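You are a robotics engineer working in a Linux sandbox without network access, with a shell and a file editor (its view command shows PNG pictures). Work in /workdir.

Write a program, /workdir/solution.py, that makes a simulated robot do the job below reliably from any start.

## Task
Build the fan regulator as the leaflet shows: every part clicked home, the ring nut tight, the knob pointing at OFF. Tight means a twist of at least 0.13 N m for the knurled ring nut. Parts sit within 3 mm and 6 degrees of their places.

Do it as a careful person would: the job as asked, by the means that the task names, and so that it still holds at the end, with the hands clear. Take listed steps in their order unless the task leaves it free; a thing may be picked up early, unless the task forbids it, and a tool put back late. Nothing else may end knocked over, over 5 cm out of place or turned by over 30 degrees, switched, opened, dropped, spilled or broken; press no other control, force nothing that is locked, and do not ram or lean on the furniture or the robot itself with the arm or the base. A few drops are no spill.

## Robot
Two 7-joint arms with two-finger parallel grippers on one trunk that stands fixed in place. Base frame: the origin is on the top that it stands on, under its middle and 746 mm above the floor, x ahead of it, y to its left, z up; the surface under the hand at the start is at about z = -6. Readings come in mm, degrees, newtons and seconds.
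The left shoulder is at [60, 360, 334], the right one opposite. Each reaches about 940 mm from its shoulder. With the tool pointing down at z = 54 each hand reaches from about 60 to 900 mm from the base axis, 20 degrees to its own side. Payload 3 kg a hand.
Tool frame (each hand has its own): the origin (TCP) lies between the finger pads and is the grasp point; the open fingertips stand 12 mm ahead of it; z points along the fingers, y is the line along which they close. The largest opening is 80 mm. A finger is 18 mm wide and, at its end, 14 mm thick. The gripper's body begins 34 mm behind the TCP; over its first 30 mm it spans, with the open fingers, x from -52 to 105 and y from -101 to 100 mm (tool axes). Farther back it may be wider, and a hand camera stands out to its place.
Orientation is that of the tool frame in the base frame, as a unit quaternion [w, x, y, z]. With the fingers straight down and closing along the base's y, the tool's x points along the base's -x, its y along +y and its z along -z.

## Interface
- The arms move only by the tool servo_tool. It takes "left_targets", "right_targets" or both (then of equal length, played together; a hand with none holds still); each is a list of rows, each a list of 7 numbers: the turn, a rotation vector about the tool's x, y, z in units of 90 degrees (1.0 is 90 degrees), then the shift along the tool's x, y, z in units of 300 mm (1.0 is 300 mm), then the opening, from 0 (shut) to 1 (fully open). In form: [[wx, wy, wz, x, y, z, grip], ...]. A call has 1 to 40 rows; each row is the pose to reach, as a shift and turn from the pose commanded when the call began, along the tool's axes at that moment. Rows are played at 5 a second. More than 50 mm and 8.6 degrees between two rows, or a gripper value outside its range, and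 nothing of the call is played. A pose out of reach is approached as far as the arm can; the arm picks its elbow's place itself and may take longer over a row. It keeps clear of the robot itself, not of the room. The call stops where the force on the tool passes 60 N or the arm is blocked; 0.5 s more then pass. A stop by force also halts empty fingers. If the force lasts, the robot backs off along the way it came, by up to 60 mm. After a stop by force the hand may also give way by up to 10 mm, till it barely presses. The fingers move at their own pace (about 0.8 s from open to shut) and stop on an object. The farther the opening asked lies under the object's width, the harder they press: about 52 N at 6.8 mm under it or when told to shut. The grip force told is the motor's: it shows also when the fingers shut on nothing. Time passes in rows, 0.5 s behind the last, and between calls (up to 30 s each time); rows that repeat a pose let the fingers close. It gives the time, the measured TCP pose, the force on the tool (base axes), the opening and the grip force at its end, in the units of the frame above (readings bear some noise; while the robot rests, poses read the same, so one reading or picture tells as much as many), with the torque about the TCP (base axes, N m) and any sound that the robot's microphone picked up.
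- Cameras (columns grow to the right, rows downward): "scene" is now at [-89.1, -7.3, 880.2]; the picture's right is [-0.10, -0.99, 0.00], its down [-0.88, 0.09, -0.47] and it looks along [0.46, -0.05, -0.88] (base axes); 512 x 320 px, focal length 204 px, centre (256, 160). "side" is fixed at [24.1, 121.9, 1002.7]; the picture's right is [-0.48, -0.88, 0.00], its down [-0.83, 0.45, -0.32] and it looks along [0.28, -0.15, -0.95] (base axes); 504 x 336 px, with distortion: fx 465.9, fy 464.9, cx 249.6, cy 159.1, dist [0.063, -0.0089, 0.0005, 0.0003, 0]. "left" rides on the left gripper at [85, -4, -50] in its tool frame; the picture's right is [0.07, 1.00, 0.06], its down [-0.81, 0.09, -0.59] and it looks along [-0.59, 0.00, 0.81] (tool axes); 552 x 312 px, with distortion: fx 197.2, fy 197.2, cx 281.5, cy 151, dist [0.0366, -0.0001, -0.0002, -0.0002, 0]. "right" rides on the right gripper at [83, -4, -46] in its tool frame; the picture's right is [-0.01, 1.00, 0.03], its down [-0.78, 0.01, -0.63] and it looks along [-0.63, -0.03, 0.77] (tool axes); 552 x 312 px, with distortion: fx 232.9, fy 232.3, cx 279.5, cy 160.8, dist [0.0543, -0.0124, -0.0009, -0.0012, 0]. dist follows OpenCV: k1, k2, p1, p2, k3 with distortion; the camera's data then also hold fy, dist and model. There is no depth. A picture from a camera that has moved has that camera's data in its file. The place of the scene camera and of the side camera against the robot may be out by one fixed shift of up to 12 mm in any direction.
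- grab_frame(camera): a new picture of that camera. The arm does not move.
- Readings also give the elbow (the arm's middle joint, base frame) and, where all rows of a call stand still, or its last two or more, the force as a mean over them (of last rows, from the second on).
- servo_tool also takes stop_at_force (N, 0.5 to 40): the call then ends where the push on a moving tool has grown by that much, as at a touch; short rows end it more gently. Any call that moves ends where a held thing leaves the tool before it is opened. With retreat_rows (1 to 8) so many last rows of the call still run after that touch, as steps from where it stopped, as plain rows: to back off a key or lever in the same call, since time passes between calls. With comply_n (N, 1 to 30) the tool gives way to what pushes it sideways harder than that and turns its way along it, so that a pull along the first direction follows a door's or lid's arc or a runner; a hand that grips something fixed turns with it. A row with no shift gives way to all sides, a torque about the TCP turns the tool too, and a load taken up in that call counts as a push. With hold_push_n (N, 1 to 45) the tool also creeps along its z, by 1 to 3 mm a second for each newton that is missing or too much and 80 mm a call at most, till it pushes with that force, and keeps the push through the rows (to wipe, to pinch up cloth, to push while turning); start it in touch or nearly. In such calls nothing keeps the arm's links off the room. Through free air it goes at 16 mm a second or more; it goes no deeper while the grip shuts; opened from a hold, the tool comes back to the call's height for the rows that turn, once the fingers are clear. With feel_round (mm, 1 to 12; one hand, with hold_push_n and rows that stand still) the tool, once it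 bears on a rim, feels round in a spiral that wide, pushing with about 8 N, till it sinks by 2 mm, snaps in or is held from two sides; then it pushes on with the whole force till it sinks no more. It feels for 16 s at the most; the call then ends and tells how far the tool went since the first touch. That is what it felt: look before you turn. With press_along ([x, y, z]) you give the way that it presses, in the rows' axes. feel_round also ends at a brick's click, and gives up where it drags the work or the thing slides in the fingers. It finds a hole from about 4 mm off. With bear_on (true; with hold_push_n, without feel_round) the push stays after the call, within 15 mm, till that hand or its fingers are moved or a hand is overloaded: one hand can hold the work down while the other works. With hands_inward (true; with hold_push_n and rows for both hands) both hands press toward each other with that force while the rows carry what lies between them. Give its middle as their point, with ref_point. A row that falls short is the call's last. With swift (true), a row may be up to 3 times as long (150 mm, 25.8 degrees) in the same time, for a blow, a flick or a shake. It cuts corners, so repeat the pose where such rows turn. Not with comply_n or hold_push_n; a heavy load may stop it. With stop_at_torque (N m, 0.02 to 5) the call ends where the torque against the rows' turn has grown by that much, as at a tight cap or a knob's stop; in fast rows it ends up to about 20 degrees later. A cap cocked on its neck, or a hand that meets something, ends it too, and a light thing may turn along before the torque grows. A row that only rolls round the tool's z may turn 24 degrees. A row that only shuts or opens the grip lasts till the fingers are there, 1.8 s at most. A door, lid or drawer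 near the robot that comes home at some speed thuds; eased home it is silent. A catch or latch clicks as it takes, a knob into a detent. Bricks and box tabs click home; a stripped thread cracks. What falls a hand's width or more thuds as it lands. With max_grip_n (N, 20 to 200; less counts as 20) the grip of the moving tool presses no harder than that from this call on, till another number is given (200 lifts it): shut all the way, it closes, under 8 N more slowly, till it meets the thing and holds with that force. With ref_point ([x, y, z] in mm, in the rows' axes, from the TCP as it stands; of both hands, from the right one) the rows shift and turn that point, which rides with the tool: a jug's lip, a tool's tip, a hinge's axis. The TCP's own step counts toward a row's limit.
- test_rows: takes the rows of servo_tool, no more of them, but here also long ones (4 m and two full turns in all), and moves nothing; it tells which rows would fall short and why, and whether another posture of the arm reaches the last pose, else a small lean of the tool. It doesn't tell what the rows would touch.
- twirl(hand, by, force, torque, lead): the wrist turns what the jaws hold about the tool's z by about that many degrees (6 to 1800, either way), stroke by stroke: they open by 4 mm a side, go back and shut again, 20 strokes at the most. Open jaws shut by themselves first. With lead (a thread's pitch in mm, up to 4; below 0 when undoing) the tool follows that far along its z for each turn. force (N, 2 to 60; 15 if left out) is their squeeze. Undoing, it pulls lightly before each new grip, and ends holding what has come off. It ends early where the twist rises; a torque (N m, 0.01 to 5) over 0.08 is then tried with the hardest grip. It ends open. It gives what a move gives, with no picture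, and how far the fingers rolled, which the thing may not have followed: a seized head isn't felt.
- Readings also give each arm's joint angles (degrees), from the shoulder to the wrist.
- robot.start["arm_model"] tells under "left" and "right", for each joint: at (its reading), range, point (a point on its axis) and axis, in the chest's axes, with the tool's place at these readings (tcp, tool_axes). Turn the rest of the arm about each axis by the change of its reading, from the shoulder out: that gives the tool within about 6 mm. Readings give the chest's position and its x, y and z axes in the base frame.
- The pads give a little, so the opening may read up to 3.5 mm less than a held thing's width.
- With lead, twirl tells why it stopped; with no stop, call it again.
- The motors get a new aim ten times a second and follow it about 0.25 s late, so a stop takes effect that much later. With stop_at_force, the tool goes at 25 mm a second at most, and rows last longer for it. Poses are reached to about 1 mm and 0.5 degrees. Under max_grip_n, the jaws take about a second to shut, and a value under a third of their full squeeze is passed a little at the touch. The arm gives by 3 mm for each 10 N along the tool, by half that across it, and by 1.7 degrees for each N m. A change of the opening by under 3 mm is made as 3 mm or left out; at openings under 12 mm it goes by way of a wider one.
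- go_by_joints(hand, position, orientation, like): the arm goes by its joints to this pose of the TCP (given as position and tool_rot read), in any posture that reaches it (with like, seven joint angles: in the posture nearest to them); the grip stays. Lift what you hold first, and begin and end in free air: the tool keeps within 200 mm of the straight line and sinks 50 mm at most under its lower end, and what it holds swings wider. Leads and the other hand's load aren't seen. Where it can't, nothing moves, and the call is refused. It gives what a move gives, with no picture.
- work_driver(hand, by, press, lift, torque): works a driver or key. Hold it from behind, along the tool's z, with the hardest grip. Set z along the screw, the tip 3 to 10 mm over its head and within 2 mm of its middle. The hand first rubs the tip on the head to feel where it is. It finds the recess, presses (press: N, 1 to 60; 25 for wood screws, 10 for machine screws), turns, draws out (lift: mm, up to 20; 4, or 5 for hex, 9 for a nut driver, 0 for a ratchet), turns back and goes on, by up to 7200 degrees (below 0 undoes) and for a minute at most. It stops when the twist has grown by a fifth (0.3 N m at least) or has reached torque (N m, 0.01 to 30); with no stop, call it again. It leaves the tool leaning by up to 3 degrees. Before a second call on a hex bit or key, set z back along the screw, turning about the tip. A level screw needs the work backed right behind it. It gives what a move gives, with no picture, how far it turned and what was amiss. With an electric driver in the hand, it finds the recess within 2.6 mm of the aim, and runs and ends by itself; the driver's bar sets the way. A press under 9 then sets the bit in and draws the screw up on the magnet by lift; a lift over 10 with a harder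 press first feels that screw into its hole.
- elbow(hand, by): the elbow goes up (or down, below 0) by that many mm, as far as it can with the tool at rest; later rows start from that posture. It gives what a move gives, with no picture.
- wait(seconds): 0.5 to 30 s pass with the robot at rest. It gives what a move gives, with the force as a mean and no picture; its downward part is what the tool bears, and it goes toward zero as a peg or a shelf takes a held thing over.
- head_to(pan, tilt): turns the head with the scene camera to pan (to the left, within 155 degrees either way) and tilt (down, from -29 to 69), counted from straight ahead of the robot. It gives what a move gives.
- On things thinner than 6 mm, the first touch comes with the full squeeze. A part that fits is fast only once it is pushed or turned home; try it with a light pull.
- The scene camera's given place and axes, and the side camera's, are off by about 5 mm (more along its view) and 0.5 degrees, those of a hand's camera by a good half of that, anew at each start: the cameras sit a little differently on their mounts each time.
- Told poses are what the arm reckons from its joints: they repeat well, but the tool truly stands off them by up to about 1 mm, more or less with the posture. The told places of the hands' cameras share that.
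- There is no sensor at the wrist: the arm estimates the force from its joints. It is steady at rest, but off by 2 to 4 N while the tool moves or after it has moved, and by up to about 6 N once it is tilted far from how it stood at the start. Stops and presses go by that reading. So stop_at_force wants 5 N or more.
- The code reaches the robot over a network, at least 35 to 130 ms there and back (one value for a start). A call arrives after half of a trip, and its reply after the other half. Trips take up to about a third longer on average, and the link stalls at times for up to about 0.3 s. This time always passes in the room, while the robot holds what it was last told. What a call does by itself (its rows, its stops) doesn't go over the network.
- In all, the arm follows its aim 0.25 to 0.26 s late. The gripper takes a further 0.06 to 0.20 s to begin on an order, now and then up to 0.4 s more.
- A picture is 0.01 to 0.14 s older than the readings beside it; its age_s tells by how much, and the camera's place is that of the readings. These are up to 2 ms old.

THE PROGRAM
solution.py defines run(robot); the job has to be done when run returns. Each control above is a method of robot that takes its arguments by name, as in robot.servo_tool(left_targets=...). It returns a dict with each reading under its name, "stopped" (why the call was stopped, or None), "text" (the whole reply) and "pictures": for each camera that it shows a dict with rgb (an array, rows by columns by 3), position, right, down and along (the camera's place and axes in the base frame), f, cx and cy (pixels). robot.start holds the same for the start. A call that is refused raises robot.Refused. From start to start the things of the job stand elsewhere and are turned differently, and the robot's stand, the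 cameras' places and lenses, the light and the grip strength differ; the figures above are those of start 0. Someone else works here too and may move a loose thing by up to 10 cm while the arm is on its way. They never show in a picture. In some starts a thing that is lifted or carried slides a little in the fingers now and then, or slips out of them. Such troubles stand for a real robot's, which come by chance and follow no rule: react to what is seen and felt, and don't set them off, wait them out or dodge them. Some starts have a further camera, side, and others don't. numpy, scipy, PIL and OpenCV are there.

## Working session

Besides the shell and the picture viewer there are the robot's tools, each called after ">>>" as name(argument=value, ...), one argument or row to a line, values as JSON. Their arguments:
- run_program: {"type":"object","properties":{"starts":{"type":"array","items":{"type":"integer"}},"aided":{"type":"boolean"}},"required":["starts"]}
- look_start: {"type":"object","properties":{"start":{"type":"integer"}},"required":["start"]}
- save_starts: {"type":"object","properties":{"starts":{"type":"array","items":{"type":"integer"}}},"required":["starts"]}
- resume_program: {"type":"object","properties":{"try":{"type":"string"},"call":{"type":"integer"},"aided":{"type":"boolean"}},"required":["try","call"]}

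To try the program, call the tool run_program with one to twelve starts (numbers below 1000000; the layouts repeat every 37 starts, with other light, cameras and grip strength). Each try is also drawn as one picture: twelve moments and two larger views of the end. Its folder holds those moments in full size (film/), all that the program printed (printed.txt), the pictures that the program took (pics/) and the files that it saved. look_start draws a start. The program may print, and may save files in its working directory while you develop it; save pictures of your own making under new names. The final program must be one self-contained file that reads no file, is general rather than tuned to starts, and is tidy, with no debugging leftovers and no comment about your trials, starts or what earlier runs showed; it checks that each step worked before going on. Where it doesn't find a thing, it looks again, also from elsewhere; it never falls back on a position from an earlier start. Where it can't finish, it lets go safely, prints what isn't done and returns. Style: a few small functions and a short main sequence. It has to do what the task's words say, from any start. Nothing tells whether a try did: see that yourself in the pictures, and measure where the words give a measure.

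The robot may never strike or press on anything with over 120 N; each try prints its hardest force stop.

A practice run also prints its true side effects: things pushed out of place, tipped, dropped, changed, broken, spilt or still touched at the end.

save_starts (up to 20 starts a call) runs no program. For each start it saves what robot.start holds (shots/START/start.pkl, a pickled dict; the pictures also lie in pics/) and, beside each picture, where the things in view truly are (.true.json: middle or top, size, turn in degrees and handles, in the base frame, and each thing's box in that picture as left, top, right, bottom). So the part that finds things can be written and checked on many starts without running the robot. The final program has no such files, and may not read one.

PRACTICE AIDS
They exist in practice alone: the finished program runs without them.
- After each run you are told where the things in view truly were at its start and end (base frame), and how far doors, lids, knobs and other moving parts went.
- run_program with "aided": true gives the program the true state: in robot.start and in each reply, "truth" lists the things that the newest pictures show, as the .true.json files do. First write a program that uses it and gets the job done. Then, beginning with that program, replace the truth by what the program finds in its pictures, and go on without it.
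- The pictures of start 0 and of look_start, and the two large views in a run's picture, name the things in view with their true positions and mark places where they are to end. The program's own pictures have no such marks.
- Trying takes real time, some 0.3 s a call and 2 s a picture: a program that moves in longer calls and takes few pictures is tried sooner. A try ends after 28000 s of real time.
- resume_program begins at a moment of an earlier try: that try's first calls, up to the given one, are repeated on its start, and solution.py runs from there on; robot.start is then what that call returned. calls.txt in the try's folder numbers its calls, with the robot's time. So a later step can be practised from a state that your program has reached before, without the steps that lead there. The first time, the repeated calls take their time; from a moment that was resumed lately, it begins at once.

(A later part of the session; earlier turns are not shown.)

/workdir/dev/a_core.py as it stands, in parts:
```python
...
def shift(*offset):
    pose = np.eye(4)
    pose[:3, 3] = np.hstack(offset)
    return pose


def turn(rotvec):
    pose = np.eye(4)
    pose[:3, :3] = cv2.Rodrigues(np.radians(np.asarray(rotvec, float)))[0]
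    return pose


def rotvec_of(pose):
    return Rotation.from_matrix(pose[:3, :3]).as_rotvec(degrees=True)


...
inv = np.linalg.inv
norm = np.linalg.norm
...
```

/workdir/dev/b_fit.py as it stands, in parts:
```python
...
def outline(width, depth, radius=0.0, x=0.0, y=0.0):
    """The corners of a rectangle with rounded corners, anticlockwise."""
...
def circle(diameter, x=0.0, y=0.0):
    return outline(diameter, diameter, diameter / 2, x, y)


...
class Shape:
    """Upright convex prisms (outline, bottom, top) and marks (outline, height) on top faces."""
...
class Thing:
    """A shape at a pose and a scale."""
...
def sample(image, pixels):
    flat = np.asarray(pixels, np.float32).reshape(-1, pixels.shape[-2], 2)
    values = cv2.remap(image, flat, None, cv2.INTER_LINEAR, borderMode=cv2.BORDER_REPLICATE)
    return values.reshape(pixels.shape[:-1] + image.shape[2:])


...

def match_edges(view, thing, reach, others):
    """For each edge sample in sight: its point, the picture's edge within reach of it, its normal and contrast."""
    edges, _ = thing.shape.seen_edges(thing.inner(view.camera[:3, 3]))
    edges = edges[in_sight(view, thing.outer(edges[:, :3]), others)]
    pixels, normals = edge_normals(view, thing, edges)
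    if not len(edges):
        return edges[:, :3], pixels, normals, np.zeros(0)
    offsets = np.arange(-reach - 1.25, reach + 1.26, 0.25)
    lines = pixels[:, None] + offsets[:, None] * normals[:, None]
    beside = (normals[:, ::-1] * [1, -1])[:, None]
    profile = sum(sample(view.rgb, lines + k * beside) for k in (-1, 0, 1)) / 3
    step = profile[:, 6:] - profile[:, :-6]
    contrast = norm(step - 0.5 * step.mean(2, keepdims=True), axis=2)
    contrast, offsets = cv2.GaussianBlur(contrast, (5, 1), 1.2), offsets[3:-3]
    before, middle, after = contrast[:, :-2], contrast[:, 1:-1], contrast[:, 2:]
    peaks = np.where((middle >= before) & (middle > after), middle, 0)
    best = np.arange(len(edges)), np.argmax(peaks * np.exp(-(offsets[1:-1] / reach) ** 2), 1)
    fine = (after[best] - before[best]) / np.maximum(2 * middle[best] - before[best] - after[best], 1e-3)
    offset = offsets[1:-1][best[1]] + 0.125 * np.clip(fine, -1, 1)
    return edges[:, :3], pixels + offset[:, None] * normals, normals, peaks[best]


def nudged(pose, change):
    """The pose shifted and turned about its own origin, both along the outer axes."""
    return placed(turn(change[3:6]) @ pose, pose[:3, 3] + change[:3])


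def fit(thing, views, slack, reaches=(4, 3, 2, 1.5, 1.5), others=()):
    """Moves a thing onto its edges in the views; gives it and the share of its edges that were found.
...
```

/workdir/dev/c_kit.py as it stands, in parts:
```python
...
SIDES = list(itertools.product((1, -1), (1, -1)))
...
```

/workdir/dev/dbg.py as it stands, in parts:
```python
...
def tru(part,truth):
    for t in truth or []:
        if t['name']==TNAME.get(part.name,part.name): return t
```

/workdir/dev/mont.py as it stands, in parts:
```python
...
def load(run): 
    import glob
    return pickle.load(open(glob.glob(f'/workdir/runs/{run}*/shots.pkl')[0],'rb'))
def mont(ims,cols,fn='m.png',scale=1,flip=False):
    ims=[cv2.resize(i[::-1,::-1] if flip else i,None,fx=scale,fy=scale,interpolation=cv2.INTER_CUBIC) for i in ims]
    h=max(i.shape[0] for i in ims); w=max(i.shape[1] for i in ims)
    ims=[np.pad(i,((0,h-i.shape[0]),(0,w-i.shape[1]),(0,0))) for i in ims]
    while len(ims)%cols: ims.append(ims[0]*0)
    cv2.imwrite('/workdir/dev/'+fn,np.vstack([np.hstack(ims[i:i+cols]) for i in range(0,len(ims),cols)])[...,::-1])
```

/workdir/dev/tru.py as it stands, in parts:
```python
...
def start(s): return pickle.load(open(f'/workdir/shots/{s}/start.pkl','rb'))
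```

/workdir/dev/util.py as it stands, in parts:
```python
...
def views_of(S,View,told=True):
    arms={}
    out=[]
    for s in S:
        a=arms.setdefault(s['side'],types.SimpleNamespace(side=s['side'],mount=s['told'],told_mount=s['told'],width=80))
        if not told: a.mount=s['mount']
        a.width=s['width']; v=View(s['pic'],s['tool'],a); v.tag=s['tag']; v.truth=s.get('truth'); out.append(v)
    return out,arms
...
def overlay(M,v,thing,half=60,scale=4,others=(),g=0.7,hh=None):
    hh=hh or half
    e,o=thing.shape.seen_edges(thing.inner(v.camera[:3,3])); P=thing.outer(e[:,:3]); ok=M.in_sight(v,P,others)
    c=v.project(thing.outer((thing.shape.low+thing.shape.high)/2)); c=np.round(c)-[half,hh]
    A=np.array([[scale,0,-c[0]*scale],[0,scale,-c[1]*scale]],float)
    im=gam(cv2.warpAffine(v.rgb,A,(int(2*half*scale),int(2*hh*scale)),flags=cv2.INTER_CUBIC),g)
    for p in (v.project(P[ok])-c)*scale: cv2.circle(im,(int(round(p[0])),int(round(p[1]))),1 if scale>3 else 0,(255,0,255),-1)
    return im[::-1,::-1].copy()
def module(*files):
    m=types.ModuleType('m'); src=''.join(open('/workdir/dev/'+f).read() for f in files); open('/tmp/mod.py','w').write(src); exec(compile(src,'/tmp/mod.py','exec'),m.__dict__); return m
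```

```bash
cd /workdir/dev; cat c_kit.py d_move.py dbg.py e4.py util.py mont.py meas.py tru.py; ls /workdir/runs
```

```text
# ---------------------------------------------------------------- the kit
# Sizes are nominal; the kit's true scale is measured. The nest's frame has its origin on the
# mat under the base's middle, x along the base to the robot's right and y toward the leaflet.

class Part:
    """A part's shape and colour, and its seat in the nest's frame."""

    def __init__(self, name, colour, shape, seat):
        self.name, self.colour, self.shape, self.seat = name, colour, shape, np.array(seat, float)
        self.round = len(shape.corners[0]) == 48
        self.size = np.ptp(shape.corners[0], axis=0)
        self.middle = self.size[2] / 2 * Z


def block(width, depth, height):
    return Shape([(outline(width, depth), 0, height)], spacing=1.2)


POCKETS = [(-45, 10, 22), (-27, 12, 27), (0, 26, 30), (24, 8, 18), (36.5, 9, 32), (50, 10, 20)]
BOARD = Part("circuit board", "green", Shape(
    [(outline(116, 48, 2), 0, 6)],
    [(outline(w + 0.3, d + 0.3, x=x), 6) for x, w, d in POCKETS] + [(circle(4, x, 19), 6) for x in (-50, 50)],
    spacing=2), (0, 0, 10))
SWITCH = Part("rotary switch", "brown", Shape(
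    [(outline(26, 30), 0, 18), (circle(9), 18, 37), (circle(6), 37, 51)]), (0, 0, 12))
LARGE = Part("large capacitor", "yellow", block(12, 27, 19), (-27, 0, 12))
MEDIUM = Part("medium capacitor", "blue", block(10, 22, 17), (-45, 0, 12))
SMALL = Part("small capacitor", "red", block(8, 18, 15), (24, 0, 12))
RESISTOR = Part("ceramic resistor", "white", block(9, 32, 16), (36.5, 0, 12))
TERMINAL = Part("terminal block", "green", block(10, 20, 15), (50, 0, 12))
COVER = Part("cover", "cream", Shape(
    [(outline(128, 58, 4), 0, 31)],
    [(circle(10), 31)] + [(outline(1.8, 31, x=side * x), 31) for x in (36, 42, 48, 54) for side in (1, -1)],
    spacing=2.5), (0, 0, 6))
DIAL = Part("dial plate", "maroon", Shape(
    [(outline(54, 54, 5), 0, 4)], [(circle(10), 4), (circle(4, -20, -20), 4)]), (0, 0, 37))
NUT = Part("ring nut", "brass", Shape([(circle(23), 0, 7)], [(circle(9.5), 7)], spacing=1.2), (0, 0, 41))
KNOB = Part("knob", "black", Shape([(circle(29.3), 0, 17)], [(outline(3, 12, y=7.3), 17.5)]), (0, 0, 50))
PARTS = [BOARD, SWITCH, SMALL, MEDIUM, LARGE, TERMINAL, RESISTOR, COVER, DIAL, NUT, KNOB]

SIDES = list(itertools.product((1, -1), (1, -1)))
NEST = Shape([(outline(32, 9.6, y=35.1 * v), 0, 6) for v in (1, -1)]
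             + [(outline(9.6, 14.6, x=70.2 * u), 0, 6) for u in (1, -1)]
             + [(outline(9.6, 24.5, x=70.2 * u, y=27.65 * v), 0, 6) for u, v in SIDES]
             + [(outline(24.6, 9.6, x=62.7 * u, y=35.1 * v), 0, 6) for u, v in SIDES], spacing=2.5)
BASE = Shape([(outline(128, 58, 4), 0, 6), (outline(123, 53, 2), 6, 10)]
             + [(circle(3.6, x, 19), 10, 20) for x in (-50, 50)], spacing=2.5)
MAT = Shape([(outline(700, 250, y=-10), -12, 0)], spacing=8)
RESTS = Shape([(outline(8, 56, x=-215 + x, y=40), 0, 12) for x in (-30, 30)]
              + [(outline(30, 30, x=285, y=52), 0, 12)], spacing=4)
TABLE = Shape([(outline(4000, 4000), -500, -12)], spacing=500)
LEAFLET = Shape([(outline(420, 297, y=148.5), -3, 0)], spacing=8)
LEAFLET_ROOM = Shape([(outline(440, 330, y=148.5), -160, 8)], spacing=500)
LEAFLET_LEAN = 62.0


# ---------------------------------------------------------------- moving about

def box_points(low, high, spacing):
    """Points over the surface of a box."""
    axes = [np.linspace(a, b, int(np.ceil((b - a) / spacing)) + 1) for a, b in zip(low, high)]
    points = np.stack(np.meshgrid(*axes), -1).reshape(-1, 3)
    return points[np.any((points == low) | (points == high), 1)]


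FINGER_POINTS = np.vstack([box_points(c.min(0), c.max(0), 3.6) for c in FINGER.corners])
BODY_POINTS = np.vstack([box_points([-24, -103, -60], [24, 103, -32], 12),
                         box_points([-34, -103, -100], [34, 103, -70], 30),
                         box_points([-54, -20, -80], [-24, 20, -43], 12),
                         box_points([-55, -55, -280], [70, 70, -105], 45)])
CAMERA_POINTS = box_points([-24, -16, -28], [24, 16, 1], 10)


def hand_points(arm, tool, opening):
    return np.vstack([finger.outer(FINGER_POINTS) for finger in fingers(tool, opening)]
                     + [apply(tool, BODY_POINTS), apply(tool @ arm.mount, CAMERA_POINTS)])


def clearance(points, obstacles, enough=20.0):
    """The least distance from the points to the obstacles, up to what is enough."""
    for thing in obstacles:
        local = thing.inner(points)
        near = np.all((local > thing.shape.low - 2 * enough) & (local < thing.shape.high + 2 * enough), 1)
        if near.any():
            enough = min(enough, thing.shape.distance(local[near]).min() * thing.scale)
        if enough <= 0:
            break
    return enough


def raised(pose, height):
    return shift(max(height - pose[2, 3], 0) * Z) @ pose


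def routes(arm, goal, obstacles):
    """Clear ways to the goal: up, across and down, the shortest first."""
    hub = hand_pose([370, 200 * arm.sign, 0], -35 * arm.sign)
    for lift, stops in [(0, []), (40, []), (90, []), (90, [hub]), (200, []), (200, [hub]), (330, [hub])]:
        height = min(arm.position[2], goal[2, 3], 150) + lift
        corners = [raised(pose, height) for pose in [arm.pose, *stops, goal]]
        across = [pose for a, b in zip(corners, corners[1:]) for pose in arm.sweep(a, b)]
        if all(clearance(swept_points(arm, pose), obstacles) > 9 for pose in across[:-1]):
            yield through(arm.pose, [corners[0], *across, goal])


def swept_points(arm, tool):
    points = hand_points(arm, tool, max(arm.width, arm.opening))
    return np.vstack([points, apply(tool, arm.load.outer(arm.load.shape.edges[::3, :3]))]) if arm.load else points


def travel(arm, goal, obstacles, onward=()):
    """Takes the hand to the goal if it can get there and on through the onward poses."""
    for path in itertools.islice(routes(arm, goal, obstacles), 3):
        if arm.can_follow(path + through(goal, list(onward))):
            arm.play(path + [goal])
            if not arm.is_at(goal): log("   travel missed", arm.side, goal[:3, 3], arm.position, arm.joints, arm.reply["stopped"])  # DEBUG
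            return arm.is_at(goal)
    return False


def unwind(arm):
    """Brings the arm back to its ordinary posture, high above everything."""
    arm.move(raised(arm.pose, 380))
    log("   UNWIND", arm.side, arm.position, arm.joints)  # DEBUG
    try:
        arm.note(arm.robot.go_by_joints(hand=arm.side, position=[400, 360 * arm.sign, 430],
                                        orientation=[0, 0, 1, 0], like=[0, -40, 0, 141, 0, 79, 0]))
    except arm.robot.Refused as refusal:
        raise Failed(f"the {arm.side} arm is stuck") from refusal


def park(arm, obstacles):
    home = hand_pose([400, 360 * arm.sign, 430], 0)
    if not arm.is_at(home) and not travel(arm, home, obstacles) or abs(arm.joints[2]) > 50:
        unwind(arm)


def viewpoint(arm, target, yaw, distance, obstacles):
    """An easy, clear pose from which the hand's camera sees the target, looking along about that yaw."""
    inward = unit(np.cross(target - arm.shoulder, Z))
    options = []
    for lean, tilt, extra in itertools.product((0, -15, -30, -45, 15, 30), (0, 20), (0, 25, 60)):
        pose = shift(target) @ turn(lean * inward) @ hand_pose([0, 0, 0], yaw, tilt)
        sight = turn(-(34 + tilt / 3) * Y)[:3, 2]
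        pose = pose @ shift(-arm.mount[:3, 3] - (distance + extra) * sight)
        options.append((arm.strain(pose) + abs(lean) / 100 + tilt / 100 + extra / 100, pose))
    for _, pose in sorted(options, key=lambda option: option[0]):
        eye = (pose @ arm.mount)[:3, 3]
        if (arm.strain(pose) < 1 and clearance(swept_points(arm, pose), obstacles) > 10
                and not any(thing.hides(eye, np.array([target + 0.15 * (eye - target)]))[0] for thing in obstacles)):
            return pose
    return None


def look_around(arm, target, distance, obstacles, angles=(-80, 0, 80)):
    """Pictures of the target from several sides."""
    middle = -25 * arm.sign
    if arm.polar(arm.pose)[3] > middle:
        angles = angles[::-1]
    views = []
    for angle in angles:
        pose = viewpoint(arm, target, bearing(target - arm.shoulder) + middle + angle, distance, obstacles)
        if pose is not None and travel(arm, pose, obstacles):
            views.append(arm.look())
    return views


import pickle,time,traceback
np.set_printoptions(suppress=True,linewidth=200,precision=2)
LOG=[]; TAG=['']
def _look(arm):
    r=arm.robot.grab_frame(camera=arm.side); p=dict(r['pictures'][arm.side])
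    v=View(p,camera_pose(p)@inv(arm.told_mount),arm); v.index=len(LOG); v.truth=r.get('truth')
    LOG.append(dict(tag=TAG[0],side=arm.side,pic=p,tool=v.tool,width=arm.width,told=arm.told_mount,mount=arm.mount,truth=r.get('truth'),q=arm.joints,t=arm.reply['t']))
    return v
Arm.look=_look
def dump(): pickle.dump(LOG,open('shots.pkl','wb'))
TNAME={'cover':'regulator cover','ring nut':'knurled ring nut','knob':'regulator knob'}
def tru(part,truth):
    for t in truth or []:
        if t['name']==TNAME.get(part.name,part.name): return t
def run(robot):
    try: run2(robot)
    finally: dump()
def run2(robot):
    t0=time.time()
    arms=[Arm(robot,'left'),Arm(robot,'right')]
    T={t['name']:t for t in robot.start['truth']}
    for a in arms: a.move(raised(a.pose,350)); park(a,[])
    TAG[0]='survey'
    for a in arms:
        for x,y in ((390,370),(240,370),(240,120),(390,120)):
            g=hand_pose([0,0,0],0,33); g=placed(g,np.array([x,y*a.sign+40,290])-apply(g,[85,0,-50]))
            travel(a,g,[]); v=a.look(); T.update({t['name']:t for t in v.truth})
        park(a,[])
    b=T['regulator base']; s=T['regulator kit board']['size'][0]/701
    N=shift(*b['centre'][:2],b['foot_top_z'][0])@turn(b['yaw']*Z)
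    l=T['fan regulator leaflet']
    obs=[Thing(x,N,s) for x in (TABLE,MAT,NEST,BASE,RESTS)]+[Thing(LEAFLET_ROOM,shift(*l['centre'][:2],l['foot_top_z'][0])@turn(l['yaw']*Z)@shift(0,-96,0)@turn(LEAFLET_LEAN*X))]
    th={}
    for p in PARTS:
        t=tru(p,T.values()); z0,z1=t['foot_top_z']; sz=t['size'] if t['tilt']<10 else [t['size'][2],t['size'][1]]
        th[p]=Thing(Shape([(outline(sz[0],sz[1]),z0,z1)],spacing=20),shift(*t['centre'][:2],0)@turn(t['yaw']*Z))
    obs+=th.values()
    todo=list(PARTS)
    for a in arms:
        TAG[0]='nest'
        n=len(look_around(a,N[:3,3]+8*Z,135,obs,(-120,-60,0,60,120)))
        for yaw,tilt,at in ((60,35,(0,0,75)),(-90,35,(0,0,75)),(0,0,(-40,0,170))):
            if travel(a,hand_pose(N[:3,3],bearing(N[:3,3]-a.shoulder)+a.sign*yaw,tilt)@shift(-np.array(at)),obs): a.look(); n+=1
        print(a.side,'nest',n,a.joints)
        for p in PARTS:
            c=np.array(tru(p,T.values())['centre'])
            best=min(arms,key=lambda a:abs(a.stretch(hand_pose(c,0))-450))
            if best is a:
                TAG[0]=p.name
                vs=look_around(a,c,110 if p.size[0]<40 else 135,obs); print(a.side,p.name,len(vs),a.joints,a.reply['t'])
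        park(a,obs)
    print(time.time()-t0,time.process_time())
import pickle,glob,types,numpy as np,cv2
np.set_printoptions(suppress=True,linewidth=200,precision=2)
from mont import mont,load
def views_of(S,View,told=True):
    arms={}
    out=[]
    for s in S:
        a=arms.setdefault(s['side'],types.SimpleNamespace(side=s['side'],mount=s['told'],told_mount=s['told'],width=80))
        if not told: a.mount=s['mount']
        a.width=s['width']; v=View(s['pic'],s['tool'],a); v.tag=s['tag']; v.truth=s.get('truth'); out.append(v)
    return out,arms
def rect(v,T,w,h,res):
    xs,ys=np.meshgrid(np.arange(-w/2,w/2,res),np.arange(h/2,-h/2,-res))
    P=np.stack([xs,ys,0*xs],-1)@T[:3,:3].T+T[:3,3]
    uv=v.project(P).astype(np.float32)
    return np.clip(cv2.remap(v.rgb,uv[...,0],uv[...,1],cv2.INTER_CUBIC),0,255).astype(np.uint8)
def grid(im,w,h,res,step=10):
    im=im.copy()
    for x in np.arange(-(w//2//step)*step,w/2,step):
        for y in np.arange(-(h//2//step)*step,h/2,step):
            cv2.drawMarker(im,(int(round((x+w/2)/res)),int(round((h/2-y)/res))),(255,0,255) if x or y else (255,255,0),cv2.MARKER_CROSS,5)
    return im
def gam(x,g=0.6): return (255*(np.clip(x,0,255)/255.)**g).astype(np.uint8)
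def overlay(M,v,thing,half=60,scale=4,others=(),g=0.7,hh=None):
    hh=hh or half
    e,o=thing.shape.seen_edges(thing.inner(v.camera[:3,3])); P=thing.outer(e[:,:3]); ok=M.in_sight(v,P,others)
    c=v.project(thing.outer((thing.shape.low+thing.shape.high)/2)); c=np.round(c)-[half,hh]
    A=np.array([[scale,0,-c[0]*scale],[0,scale,-c[1]*scale]],float)
    im=gam(cv2.warpAffine(v.rgb,A,(int(2*half*scale),int(2*hh*scale)),flags=cv2.INTER_CUBIC),g)
    for p in (v.project(P[ok])-c)*scale: cv2.circle(im,(int(round(p[0])),int(round(p[1]))),1 if scale>3 else 0,(255,0,255),-1)
    return im[::-1,::-1].copy()
def module(*files):
    m=types.ModuleType('m'); src=''.join(open('/workdir/dev/'+f).read() for f in files); open('/tmp/mod.py','w').write(src); exec(compile(src,'/tmp/mod.py','exec'),m.__dict__); return m
import pickle,numpy as np,cv2,sys
def load(run): 
    import glob
    return pickle.load(open(glob.glob(f'/workdir/runs/{run}*/shots.pkl')[0],'rb'))
def mont(ims,cols,fn='m.png',scale=1,flip=False):
    ims=[cv2.resize(i[::-1,::-1] if flip else i,None,fx=scale,fy=scale,interpolation=cv2.INTER_CUBIC) for i in ims]
    h=max(i.shape[0] for i in ims); w=max(i.shape[1] for i in ims)
    ims=[np.pad(i,((0,h-i.shape[0]),(0,w-i.shape[1]),(0,0))) for i in ims]
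    while len(ims)%cols: ims.append(ims[0]*0)
    cv2.imwrite('/workdir/dev/'+fn,np.vstack([np.hstack(ims[i:i+cols]) for i in range(0,len(ims),cols)])[...,::-1])
from util import *
M=module('a_core.py','b_fit.py'); globals().update({k:v for k,v in M.__dict__.items() if k[0]!='_'})
def shapefit(make,p0,thing,views,slack,its=4,sig=1.0,reaches=(2,1.5,1.5)):
    """alternates: pose/camera fit and linearised joint step on shape parameters"""
    names=list(p0); p=np.array([p0[n] for n in names],float)
    mk=lambda p: make(**dict(zip(names,p)))
    sl=np.r_[slack,np.zeros(13-len(slack))]
    for it in range(its):
        thing=Thing(mk(p),thing.pose,thing.scale)
        thing,q=fit(thing,views,slack,reaches if it else (6,4,3,2,1.5))
        miss,trust,matches=fit.debug
        E=thing.shape.edges
        from scipy.spatial import cKDTree
        idx=[cKDTree(E[:,:3]).query(m[0])[1] for m in matches]
        def res(th,P): return np.concatenate([np.sum((v.project(th.outer(P[i]))-m[1])*m[2],1) for v,m,i in zip(views,matches,idx)])
        J=[]
        for k in range(len(p)):
            d=np.zeros(len(p)); d[k]=1e-4
            E2=mk(p+d).edges
            if len(E2)!=len(E): d=-d; E2=mk(p+d).edges
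            J.append((res(thing,E2[:,:3])-miss)/d[k]*sig if len(E2)==len(E) else 0*miss)
        arm=views[0].arm; m0=arm.mount
        for k in range(13):
            c=np.zeros(13); c[k]=sl[k]*0.01; arm.mount=nudged(m0,c[7:])
            J.append((res(Thing(thing.shape,nudged(thing.pose,c),thing.scale+c[6]),E[:,:3])-miss)/0.01)
        J=np.array(J).T; w=trust/(1+(miss/0.7)**2)
        st=-np.linalg.solve((J.T*w)@J+np.eye(J.shape[1]),(J.T*w)@miss)
        p=p+st[:len(p)]*sig; c=st[len(p):]*sl; arm.mount=nudged(m0,c[7:]); thing=Thing(mk(p),nudged(thing.pose,c),thing.scale+c[6])
    print('q %.2f mad %.3f'%(q,np.median(np.abs(miss))),{n:round(float(x),2) for n,x in zip(names,p)},thing.position,rotvec_of(thing.pose),'scale %.4f'%thing.scale,'cam',arm.mount[:3,3]-arm.told_mount[:3,3],rotvec_of(arm.mount@inv(arm.told_mount)))
    return thing
import json,glob,pickle,numpy as np
def truth(s):
    out={}
    for f in sorted(glob.glob(f'/workdir/shots/{s}/pics/*.true.json')):
        for t in json.load(open(f))['things']:
            k=t['name']
            if 'plug' in k: k=k+str(t['centre'])
            out[k]=t
    return out
def start(s): return pickle.load(open(f'/workdir/shots/{s}/start.pkl','rb'))
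003_start0
004_start0
005_start0
006_start13
006_start17
006_start3
006_start7
```

View /workdir/start0/pics/000_scene.png

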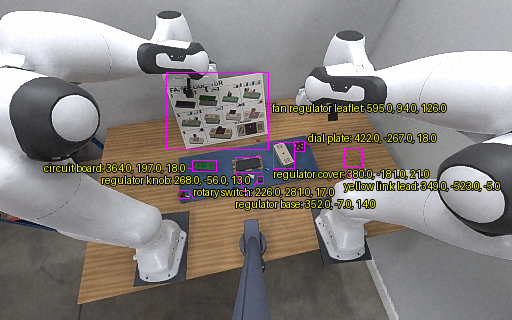

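```bash
cd /workdir/dev; cat > v1.py <<'E'
from util import *
import sys
S=load(sys.argv[1])
print([(i,s['tag'],s['side']) for i,s in enumerate(S)])
mont([s['pic']['rgb'].astype(np.uint8) for s in S if s['tag']=='survey'],2,flip=True,scale=1.3)
E
python v1.py 006_start3
```

```text
[(0, 'survey', 'left'), (1, 'survey', 'left'), (2, 'survey', 'left'), (3, 'survey', 'left'), (4, 'survey', 'right'), (5, 'survey', 'right'), (6, 'survey', 'right'), (7, 'survey', 'right'), (8, 'nest', 'left'), (9, 'nest', 'left'), (10, 'nest', 'left'), (11, 'nest', 'left'), (12, 'nest', 'left'), (13, 'nest', 'left'), (14, 'nest', 'left'), (15, 'nest', 'left'), (16, 'circuit board', 'left'), (17, 'circuit board', 'left'), (18, 'circuit board', 'left'), (19, 'medium capacitor', 'left'), (20, 'medium capacitor', 'left'), (21, 'medium capacitor', 'left'), (22, 'dial plate', 'left'), (23, 'dial plate', 'left'), (24, 'dial plate', 'left'), (25, 'ring nut', 'left'), (26, 'ring nut', 'left'), (27, 'knob', 'left'), (28, 'knob', 'left'), (29, 'knob', 'left'), (30, 'nest', 'right'), (31, 'nest', 'right'), (32, 'nest', 'right'), (33, 'nest', 'right'), (34, 'nest', 'right'), (35, 'nest', 'right'), (36, 'nest', 'right'), (37, 'nest', 'right'), (38, 'rotary switch', 'right'), (39, 'rotary switch', 'right'), (40, 'small capacitor', 'right'), (41, 'small capacitor', 'right'), (42, 'small capacitor', 'right'), (43, 'large capacitor', 'right'), (44, 'terminal block', 'right'), (45, 'terminal block', 'right'), (46, 'terminal block', 'right'), (47, 'ceramic resistor', 'right'), (48, 'ceramic resistor', 'right'), (49, 'cover', 'right'), (50, 'cover', 'right'), (51, 'cover', 'right')]
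```

View /workdir/dev/m.png

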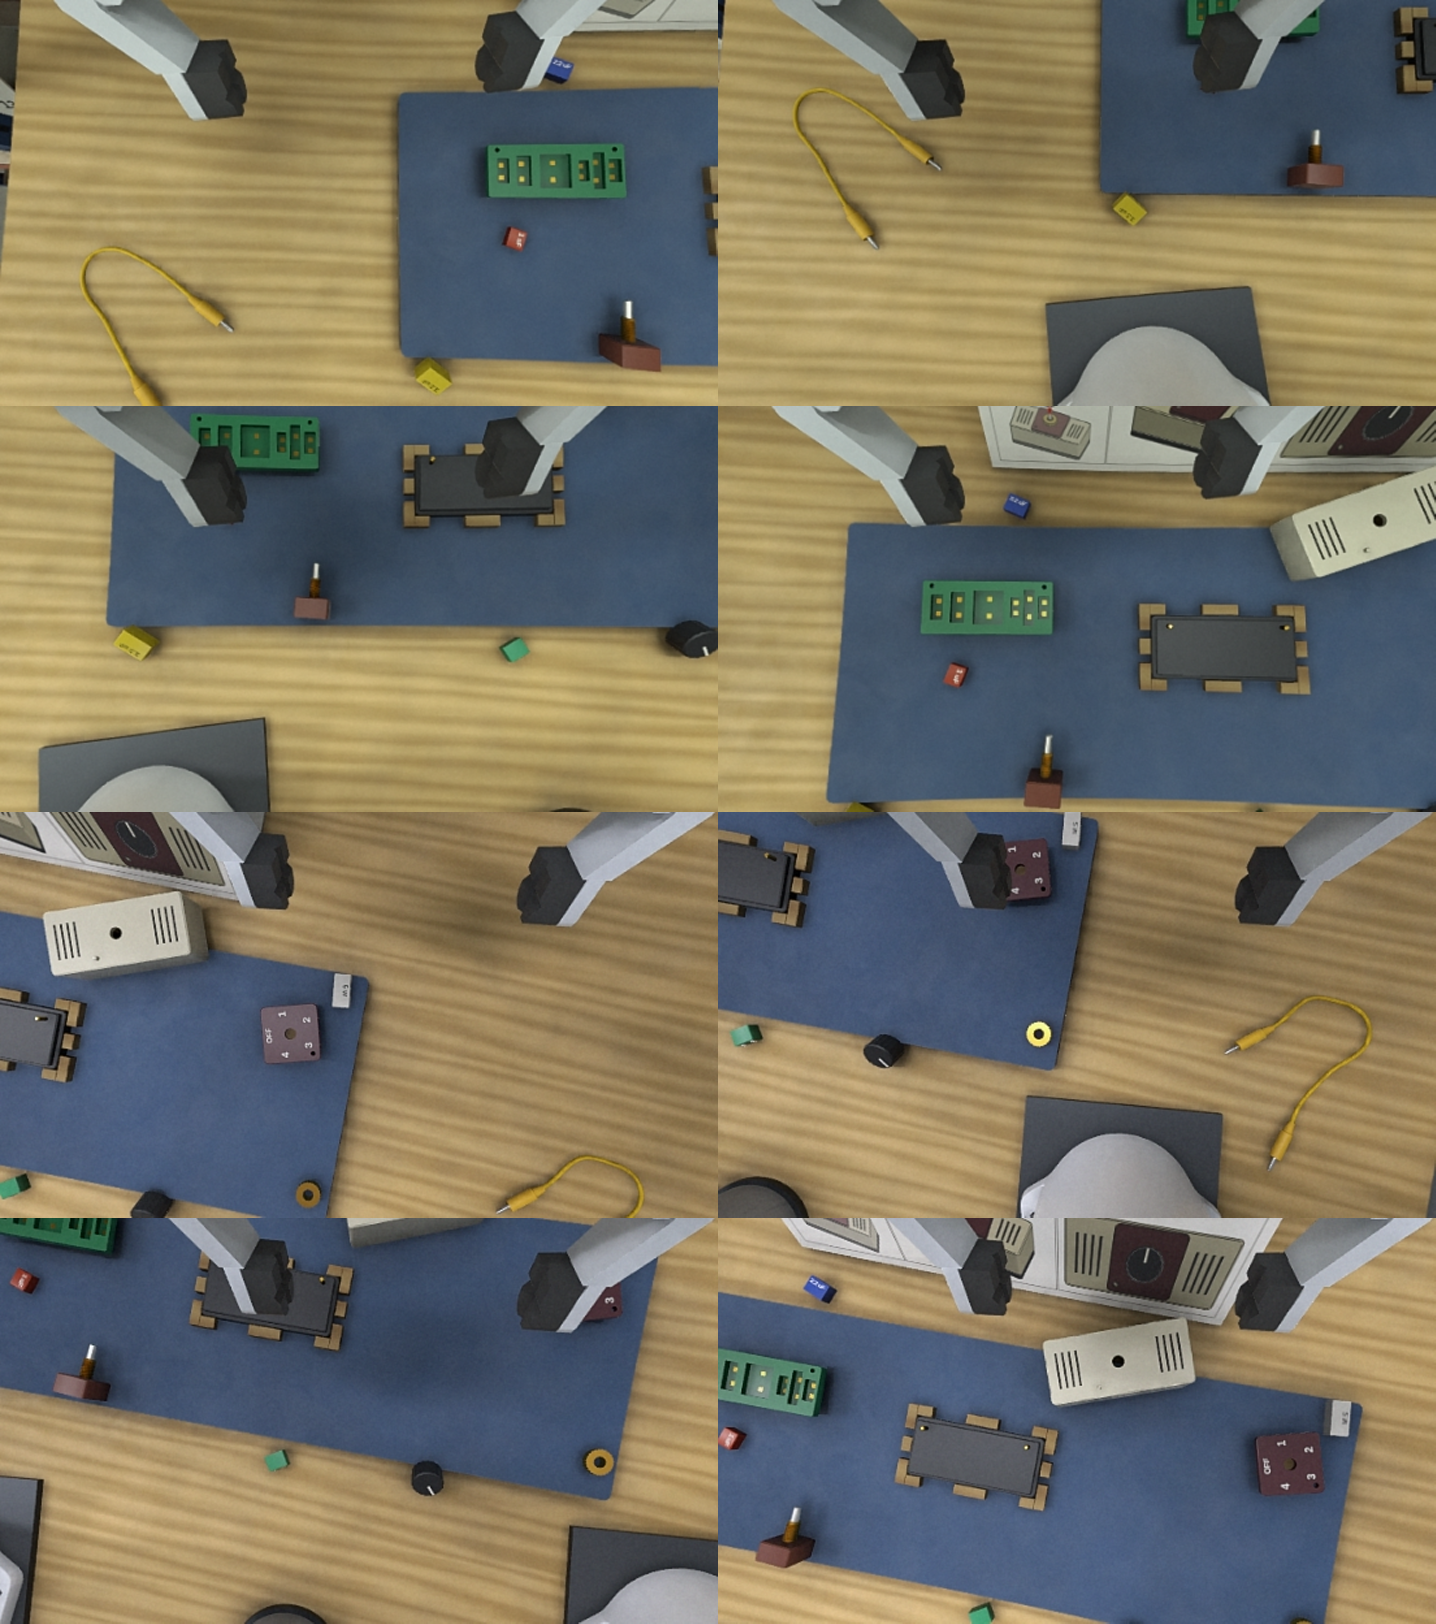

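```bash
cd /workdir/dev; python - <<'E'
import re
s=open('b_fit.py').read()
s=s.replace('''def match_edges(view, thing, reach, others):''','''def contrast_of(step):
    """The size of a step in colour, a change of hue counting for more than one of brightness."""
    return norm(step - 0.5 * step.mean(-1, keepdims=True), axis=-1)


def best_slide(view, pixels, normals, reach):
    """The shift in the picture that lays all the edge samples best on edges."""
    slides = np.array(list(itertools.product(np.arange(-reach, reach + 0.1), repeat=2)))
    some = slice(None, None, len(pixels) // 250 + 1)
    places = pixels[some] + slides[:, None]
    step = sample(view.rgb, places + normals[some]) - sample(view.rgb, places - normals[some])
    return slides[np.argmax(np.sqrt(contrast_of(step)).sum(1))]


def match_edges(view, thing, reach, others):''')
s=s.replace('''    offsets = np.arange(-reach - 1.25''','''    if reach > 4:
        pixels, reach = pixels + best_slide(view, pixels, normals, reach), 3
    offsets = np.arange(-reach - 1.25''')
s=s.replace('''    step = profile[:, 6:] - profile[:, :-6]
    contrast = norm(step - 0.5 * step.mean(2, keepdims=True), axis=2)
    contrast, offsets = cv2.GaussianBlur(contrast, (5, 1), 1.2), offsets[3:-3]''','''    contrast, offsets = cv2.GaussianBlur(contrast_of(profile[:, 6:] - profile[:, :-6]), (5, 1), 1.2), offsets[3:-3]''')
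open('b_fit.py','w').write(s)
E
cat > t3.py <<'E'
from util import *
import time
M=module('a_core.py','b_fit.py','c_kit.py'); globals().update({k:v for k,v in M.__dict__.items() if k[0]!='_'})
solids=([(outline(32, 9.6, y=35.1 * v), 0, 6) for v in (1, -1)]
             + [(outline(9.6, 14.6, x=70.2 * u), 0, 6) for u in (1, -1)]
             + [(outline(9.6, 24.5, x=70.2 * u, y=27.65 * v), 0, 6) for u, v in SIDES]
             + [(outline(24.6, 9.6, x=62.7 * u, y=35.1 * v), 0, 6) for u, v in SIDES]+[(outline(128, 58, 4), 0, 6), (outline(123, 53, 2), 6, 10)]
             + [(circle(3.6, x, 19), 10, 20) for x in (-50, 50)])
NB=Shape(solids,spacing=2.5)
ims=[]
for run in ('006_start3','006_start7','006_start13','006_start17'):
    V,arms=views_of(load(run),View)
    T={t['name']:t for v in V for t in v.truth}
    b=T['regulator base']; s=T['regulator kit board']['size'][0]/701
    N=shift(*b['centre'][:2],b['foot_top_z'][0])@turn(b['yaw']*Z)
    print(run,N[:3,3],b['yaw'],s,b['size'])
    for side,a in arms.items():
        vs=[v for v in V if v.arm is a and v.tag=='nest']
        for trial in range(2):
            a.mount=a.told_mount; t0=time.time()
            th,q=fit(Thing(NB,nudged(N,np.random.randn(6)*[2,2,2,0,0,0.5]),s+0.01*np.random.randn()),vs,[5,5,5,.3,.3,2,.03,3,3,3,.3,.3,.3],(12,8,6,4,3,2,1.5,1.5))
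            print('  ',side,'q %.2f'%q,th.position,rotvec_of(th.pose),'%.4f'%th.scale,a.mount[:3,3]-a.told_mount[:3,3],rotvec_of(a.mount@inv(a.told_mount)),'%.1fs'%(time.time()-t0))
        ims.append(overlay(M,vs[1],th,130,2.5,hh=90))
mont(ims[:4],2)
E
python t3.py
```

```text
006_start3 [352.  38.   7.] -96.0 0.9714693295292439 [124.0, 56.0, 19.0]
   left q 0.59 [352.47  38.19   6.99] [  0.18  -0.   -96.54] 0.9692 [-0.51  2.17  1.46] [ 0.05 -0.42  0.52] 0.6s
   left q 0.59 [352.47  38.19   7.01] [  0.18  -0.   -96.55] 0.9694 [-0.5   2.17  1.43] [ 0.04 -0.42  0.53] 0.6s
   right q 0.61 [352.    38.06   7.53] [  0.01  -0.05 -95.79] 0.9608 [ 2.29  2.21 -4.35] [ 0.33  0.25 -0.37] 0.6s
   right q 0.61 [352.01  38.06   7.54] [  0.01  -0.05 -95.79] 0.9602 [ 2.24  2.2  -4.29] [ 0.33  0.25 -0.37] 0.6s
006_start7 [371.  60.   7.] -94.0 0.9300998573466477 [119.0, 54.0, 19.0]
   left q 0.56 [371.5   60.24   7.24] [  0.01  -0.03 -93.6 ] 0.9300 [ 3.59 -0.51 -0.32] [ 0.01  0.52 -0.15] 0.6s
   left q 0.56 [371.5   60.24   7.23] [  0.01  -0.03 -93.6 ] 0.9304 [ 3.63 -0.51 -0.36] [ 0.01  0.52 -0.16] 0.6s
   right q 0.60 [371.31  59.81   7.13] [ -0.15  -0.03 -93.5 ] 0.9187 [ 3.76  0.49 -6.85] [ 0.04  0.02 -0.12] 0.6s
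   right q 0.60 [371.31  59.81   7.15] [ -0.15  -0.03 -93.49] 0.9187 [ 3.75  0.48 -6.87] [ 0.04  0.02 -0.13] 0.6s
006_start13 [326.  23.   9.] -83.0 0.9315263908701854 [119.0, 54.0, 19.0]
   left q 0.55 [325.38  22.9   10.29] [ -0.03   0.01 -83.  ] 0.9242 [-2.28  1.18 -1.14] [-0.14 -0.05 -0.39] 0.6s
   left q 0.55 [325.38  22.9   10.29] [ -0.03   0.01 -83.  ] 0.9244 [-2.26  1.18 -1.16] [-0.14 -0.05 -0.39] 0.6s
   right q 0.60 [325.49  23.46  10.04] [ -0.07   0.02 -82.89] 0.9219 [-1.58  2.76 -4.16] [0.22 0.   0.17] 0.5s
   right q 0.60 [325.49  23.46  10.04] [ -0.07   0.02 -82.88] 0.9223 [-1.55  2.75 -4.2 ] [0.22 0.   0.16] 0.5s
006_start17 [339. 168.   5.] -80.0 0.9315263908701854 [119.0, 54.0, 19.0]
   left q 0.55 [338.81 167.57   5.48] [ -0.17   0.05 -80.46] 0.9301 [-1.41  1.3   2.78] [0.22 0.07 0.17] 0.6s
   left q 0.55 [338.81 167.57   5.48] [ -0.17   0.05 -80.46] 0.9303 [-1.4   1.3   2.77] [0.22 0.07 0.17] 0.5s
   right q 0.53 [338.7  167.85   5.78] [ -0.08   0.08 -80.51] 0.9257 [-0.08 -0.68 -1.13] [-0.14  0.08  0.22] 0.5s
   right q 0.53 [338.7  167.85   5.78] [ -0.08   0.08 -80.51] 0.9257 [-0.08 -0.68 -1.13] [-0.14  0.08  0.22] 0.5s
```

View /workdir/dev/m.png

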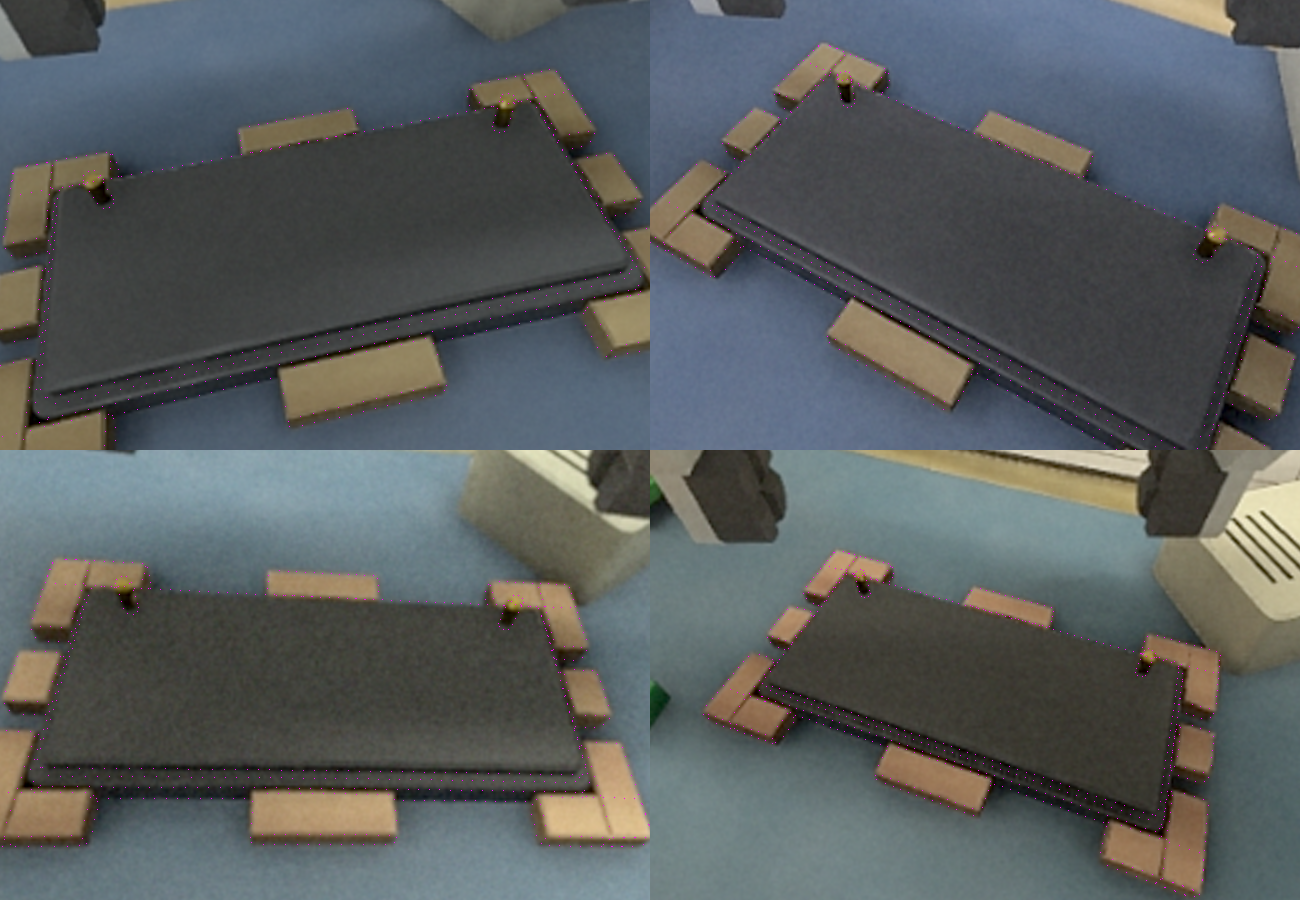

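```bash
cd /workdir/dev; cat > t4.py <<'E'
from util import *
import tru
s=tru.start(3)
for side in ('left','right'):
    print(side); 
    for k,v in s['arm_model'][side].items(): print(' ',k,np.array(v).tolist())
print(s['chest position'],s['chest axes'],[k for k in s])
for run in ('006_start3','006_start13'):
    for x in load(run): print(x['side'][0],x['tag'][:8],np.round(x['q']).astype(int).tolist(),end=' | ')
    print()
E
python t4.py; python - <<'E'
import sys; sys.path.insert(0,'/workdir/dev')
from util import *
import tru
mont([tru.start(i)['pictures']['scene']['rgb'].astype(np.uint8) for i in (1,3,7,13,17,22)],3)
E
```

```text
left
  at [12.01, -2.82, 5.85, 130.16, 0.32, 52.6, 17.66]
  range [[-164.0, 164.0], [-99.0, 99.0], [-164.0, 164.0], [6.0, 174.0], [-164.0, 164.0], [-33.0, 179.0], [-209.0, 119.0]]
  point [[60.0, 360.0, 0.0], [60.0, 360.0, 0.0], [44.8, 363.2, 315.7], [123.2, 338.0, 319.7], [461.7, 229.8, 152.3], [461.7, 229.8, 152.3], [545.6, 203.2, 45.3]]
  axis [[0.0, 0.0, -1.0], [0.2081, 0.9781, 0.0], [0.0481, -0.0102, -0.9988], [0.3066, 0.9518, 0.005], [-0.7575, 0.2408, 0.6068], [0.3033, 0.9529, 0.0005], [-0.0009, -0.0003, 1.0]]
  slides [False, False, False, False, False, False, False]
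  tcp [545.7, 203.2, -54.7]
  tool_axes [[-1.0, 0.0, -0.0009], [0.0, 1.0, 0.0003], [0.0009, 0.0003, -1.0]]
right
  at [-2.93, -6.25, 0.08, 127.5, 0.06, 58.73, -2.92]
  range [[-164.0, 164.0], [-99.0, 99.0], [-164.0, 164.0], [6.0, 174.0], [-164.0, 164.0], [-33.0, 179.0], [-209.0, 119.0]]
  point [[60.0, -360.0, 0.0], [60.0, -360.0, 0.0], [25.6, -358.2, 314.2], [107.5, -362.3, 323.1], [478.2, -380.8, 194.5], [478.2, -380.8, 194.5], [566.1, -385.2, 87.5]]
  axis [[0.0, 0.0, 1.0], [0.0512, 0.9987, 0.0], [-0.1088, 0.0056, 0.9941], [0.0498, 0.9988, -0.0002], [0.8539, -0.0426, -0.5187], [0.0503, 0.9987, 0.0007], [0.0004, 0.0007, -1.0]]
  slides [False, False, False, False, False, False, False]
  tcp [566.1, -385.1, -12.5]
  tool_axes [[-1.0, -0.0007, -0.0004], [-0.0007, 1.0, 0.0007], [0.0004, 0.0007, -1.0]]
[0.1, -0.0, 333.8] [[1.0, 0.0, 0.0], [0.0, 1.0, 0.0], [0.0, 0.0, 1.0]] ['stopped', 'text', 't', 'left_position', 'left_tool_rot', 'left_contact_force', 'left_moment', 'left_width', 'left_grip_force', 'left_joint angles', 'left_elbow', 'right_position', 'right_tool_rot', 'right_contact_force', 'right_moment', 'right_width', 'right_grip_force', 'right_joint angles', 'right_elbow', 'chest position', 'chest axes', 'head pan, tilt', 'pictures', 'arm_model']
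l survey [4, 2, -10, 135, -3, 76, -4] | l survey [1, -24, -10, 162, -8, 74, -2] | l survey [22, -14, 10, 154, 20, 70, 19] | l survey [17, 8, 6, 128, 12, 76, 17] | r survey [0, 2, 4, 135, 2, 76, 3] | r survey [1, -24, 4, 162, 4, 74, 2] | r survey [19, -6, 22, 145, 25, 69, 26] | r survey [14, 13, 17, 121, 13, 76, 25] | l nest [18, 15, 24, 148, -19, 19, 107] | l nest [9, 19, 33, 145, -28, 22, 55] | l nest [-1, 22, 43, 145, -39, 24, 4] | l nest [-13, 26, 55, 146, -50, 27, -48] | l nest [-24, 32, 63, 147, -61, 32, -102] | l nest [-4, 32, 38, 128, 7, 52, 41] | l nest [24, 24, 38, 137, -65, 57, -24] | l nest [15, -12, 34, 156, 12, 34, -9] | l circuit  [-6, 7, 21, 159, -10, 15, 61] | l circuit  [-20, 8, 36, 159, -19, 15, -10] | l circuit  [-40, 8, 54, 162, -26, 15, -84] | l medium c [-14, 16, 20, 149, -66, 2, -54] | l medium c [9, 21, 1, 146, -55, -2, 22] | l medium c [14, 20, 0, 150, -18, -5, 68] | l dial pla [50, 45, 15, 92, -15, 45, 63] | l dial pla [39, 49, 30, 91, -30, 48, -7] | l dial pla [28, 52, 43, 95, -43, 51, -80] | l ring nut [38, 52, 44, 102, -49, 47, -73] | l ring nut [56, 47, 20, 96, -22, 41, 66] | l knob [62, 26, 4, 140, -36, -1, 81] | l knob [51, 28, 16, 136, -60, 5, 25] | l knob [32, 51, 49, 108, -35, 74, -79] | r nest [18, 22, 30, 137, -26, 25, 112] | r nest [10, 27, 39, 134, -36, 29, 59] | r nest [2, 33, 48, 132, -47, 34, 8] | r nest [-7, 38, 58, 133, -57, 39, -45] | r nest [-15, 45, 65, 135, -66, 44, -100] | r nest [2, 41, 41, 116, -1, 57, 48] | r nest [27, 33, 41, 126, -67, 63, -27] | r nest [2, -2, 52, 146, 2, 35, -1] | r rotary s [41, 49, 31, 94, -27, 61, 69] | r rotary s [36, 57, 44, 90, -39, 66, -3] | r small ca [41, 56, 29, 82, -32, 50, 70] | r small ca [37, 63, 41, 78, -44, 56, -3] | r small ca [29, 63, 50, 88, -56, 57, -74] | r large ca [56, 66, 30,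 64, -32, 58, 66] | r terminal [-15, 61, 70, 142, -86, 56, 105] | r terminal [-10, 64, 70, 140, -87, 58, 29] | r terminal [-12, 64, 71, 146, -89, 58, -46] | r ceramic  [-71, 49, 69, 149, -82, 45, 30] | r ceramic  [-75, 42, 66, 151, -78, 38, 104] | r cover [-43, 61, 69, 127, -52, 58, 82] | r cover [-46, 59, 78, 136, -75, 60, 22] | r cover [-33, 54, 72, 137, -90, 68, -39] | 
l survey [2, 2, -8, 135, -3, 76, -4] | l survey [0, -24, -9, 162, -8, 74, -3] | l survey [21, -14, 11, 153, 20, 71, 19] | l survey [16, 8, 7, 128, 12, 76, 17] | r survey [-4, 2, 7, 135, 2, 76, 3] | r survey [-2, -24, 8, 162, 6, 74, 1] | r survey [16, -6, 26, 145, 25, 69, 26] | r survey [11, 14, 20, 121, 12, 75, 26] | l nest [16, 13, 30, 151, -20, 19, 107] | l nest [6, 17, 38, 147, -29, 22, 55] | l nest [-4, 22, 49, 145, -41, 26, 5] | l nest [-13, 27, 58, 146, -51, 30, -46] | l nest [-24, 34, 67, 147, -62, 36, -101] | l nest [-3, 32, 41, 129, 6, 51, 42] | l nest [24, 25, 42, 138, -66, 58, -23] | l nest [17, -14, 37, 157, 14, 34, -10] | l ceramic  [34, 19, 28, 152, -37, 14, 78] | l ceramic  [23, 26, 42, 147, -53, 21, 14] | l ceramic  [11, 29, 53, 151, -67, 25, -53] | l cover [21, 38, 41, 117, -65, 49, -54] | l cover [22, 47, 38, 97, -30, 63, -7] | l cover [31, 40, 25, 100, -18, 59, 65] | l ring nut [53, 58, 21, 81, -31, 31, 70] | l ring nut [48, 64, 34, 75, -46, 39, -1] | l ring nut [48, 72, 46, 63, -49, 63, -84] | l knob [25, 47, 51, 116, -55, 45, -68] | l knob [36, 44, 39, 110, -41, 41, 2] | l knob [45, 36, 25, 116, -26, 34, 70] | r nest [7, 23, 42, 140, -36, 26, 60] | r nest [-4, 29, 53, 139, -48, 32, 9] | r nest [-12, 36, 62, 139, -58, 38, -44] | r nest [-19, 43, 67, 139, -66, 44, -100] | r nest [0, 38, 43, 122, 0, 54, 47] | r nest [26, 31, 44, 131, -67, 62, -25] | r nest [6, -8, 50, 151, 11, 35, -8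] | r circuit  [36, 43, 31, 101, -30, 45, 72] | r circuit  [26, 49, 44, 100, -43, 49, 0] | r circuit  [19, 55, 54, 100, -54, 55, -74] | r rotary s [24, 62, 51, 88, -55, 58, -76] | r rotary s [33, 60, 41, 80, -43, 56, -4] | r rotary s [38, 54, 29, 84, -31, 50, 70] | r small ca [29, 40, 28, 112, -31, 36, 74] | r small ca [21, 40, 34, 119, -61, 21, 19] | r small ca [10, 51, 52, 113, -57, 46, -68] | r medium c [-7, 42, 51, 126, -56, 39, -65] | r medium c [8, 27, 30, 136, -60, 12, 20] | r medium c [15, 27, 29, 129, -26, 29, 73] | r terminal [-23, 11, 20, 160, -13, 25, 62] | r terminal [-33, 14, 32, 159, -18, 26, -11] | r terminal [-52, 13, 50, 162, -26, 26, -83] | r dial pla [-45, 9, 60, 161, -27, 16, -85] | r dial pla [-26, 7, 43, 160, -17, 16, -13] | r dial pla [-14, 5, 31, 161, -10, 15, 61] | 
```

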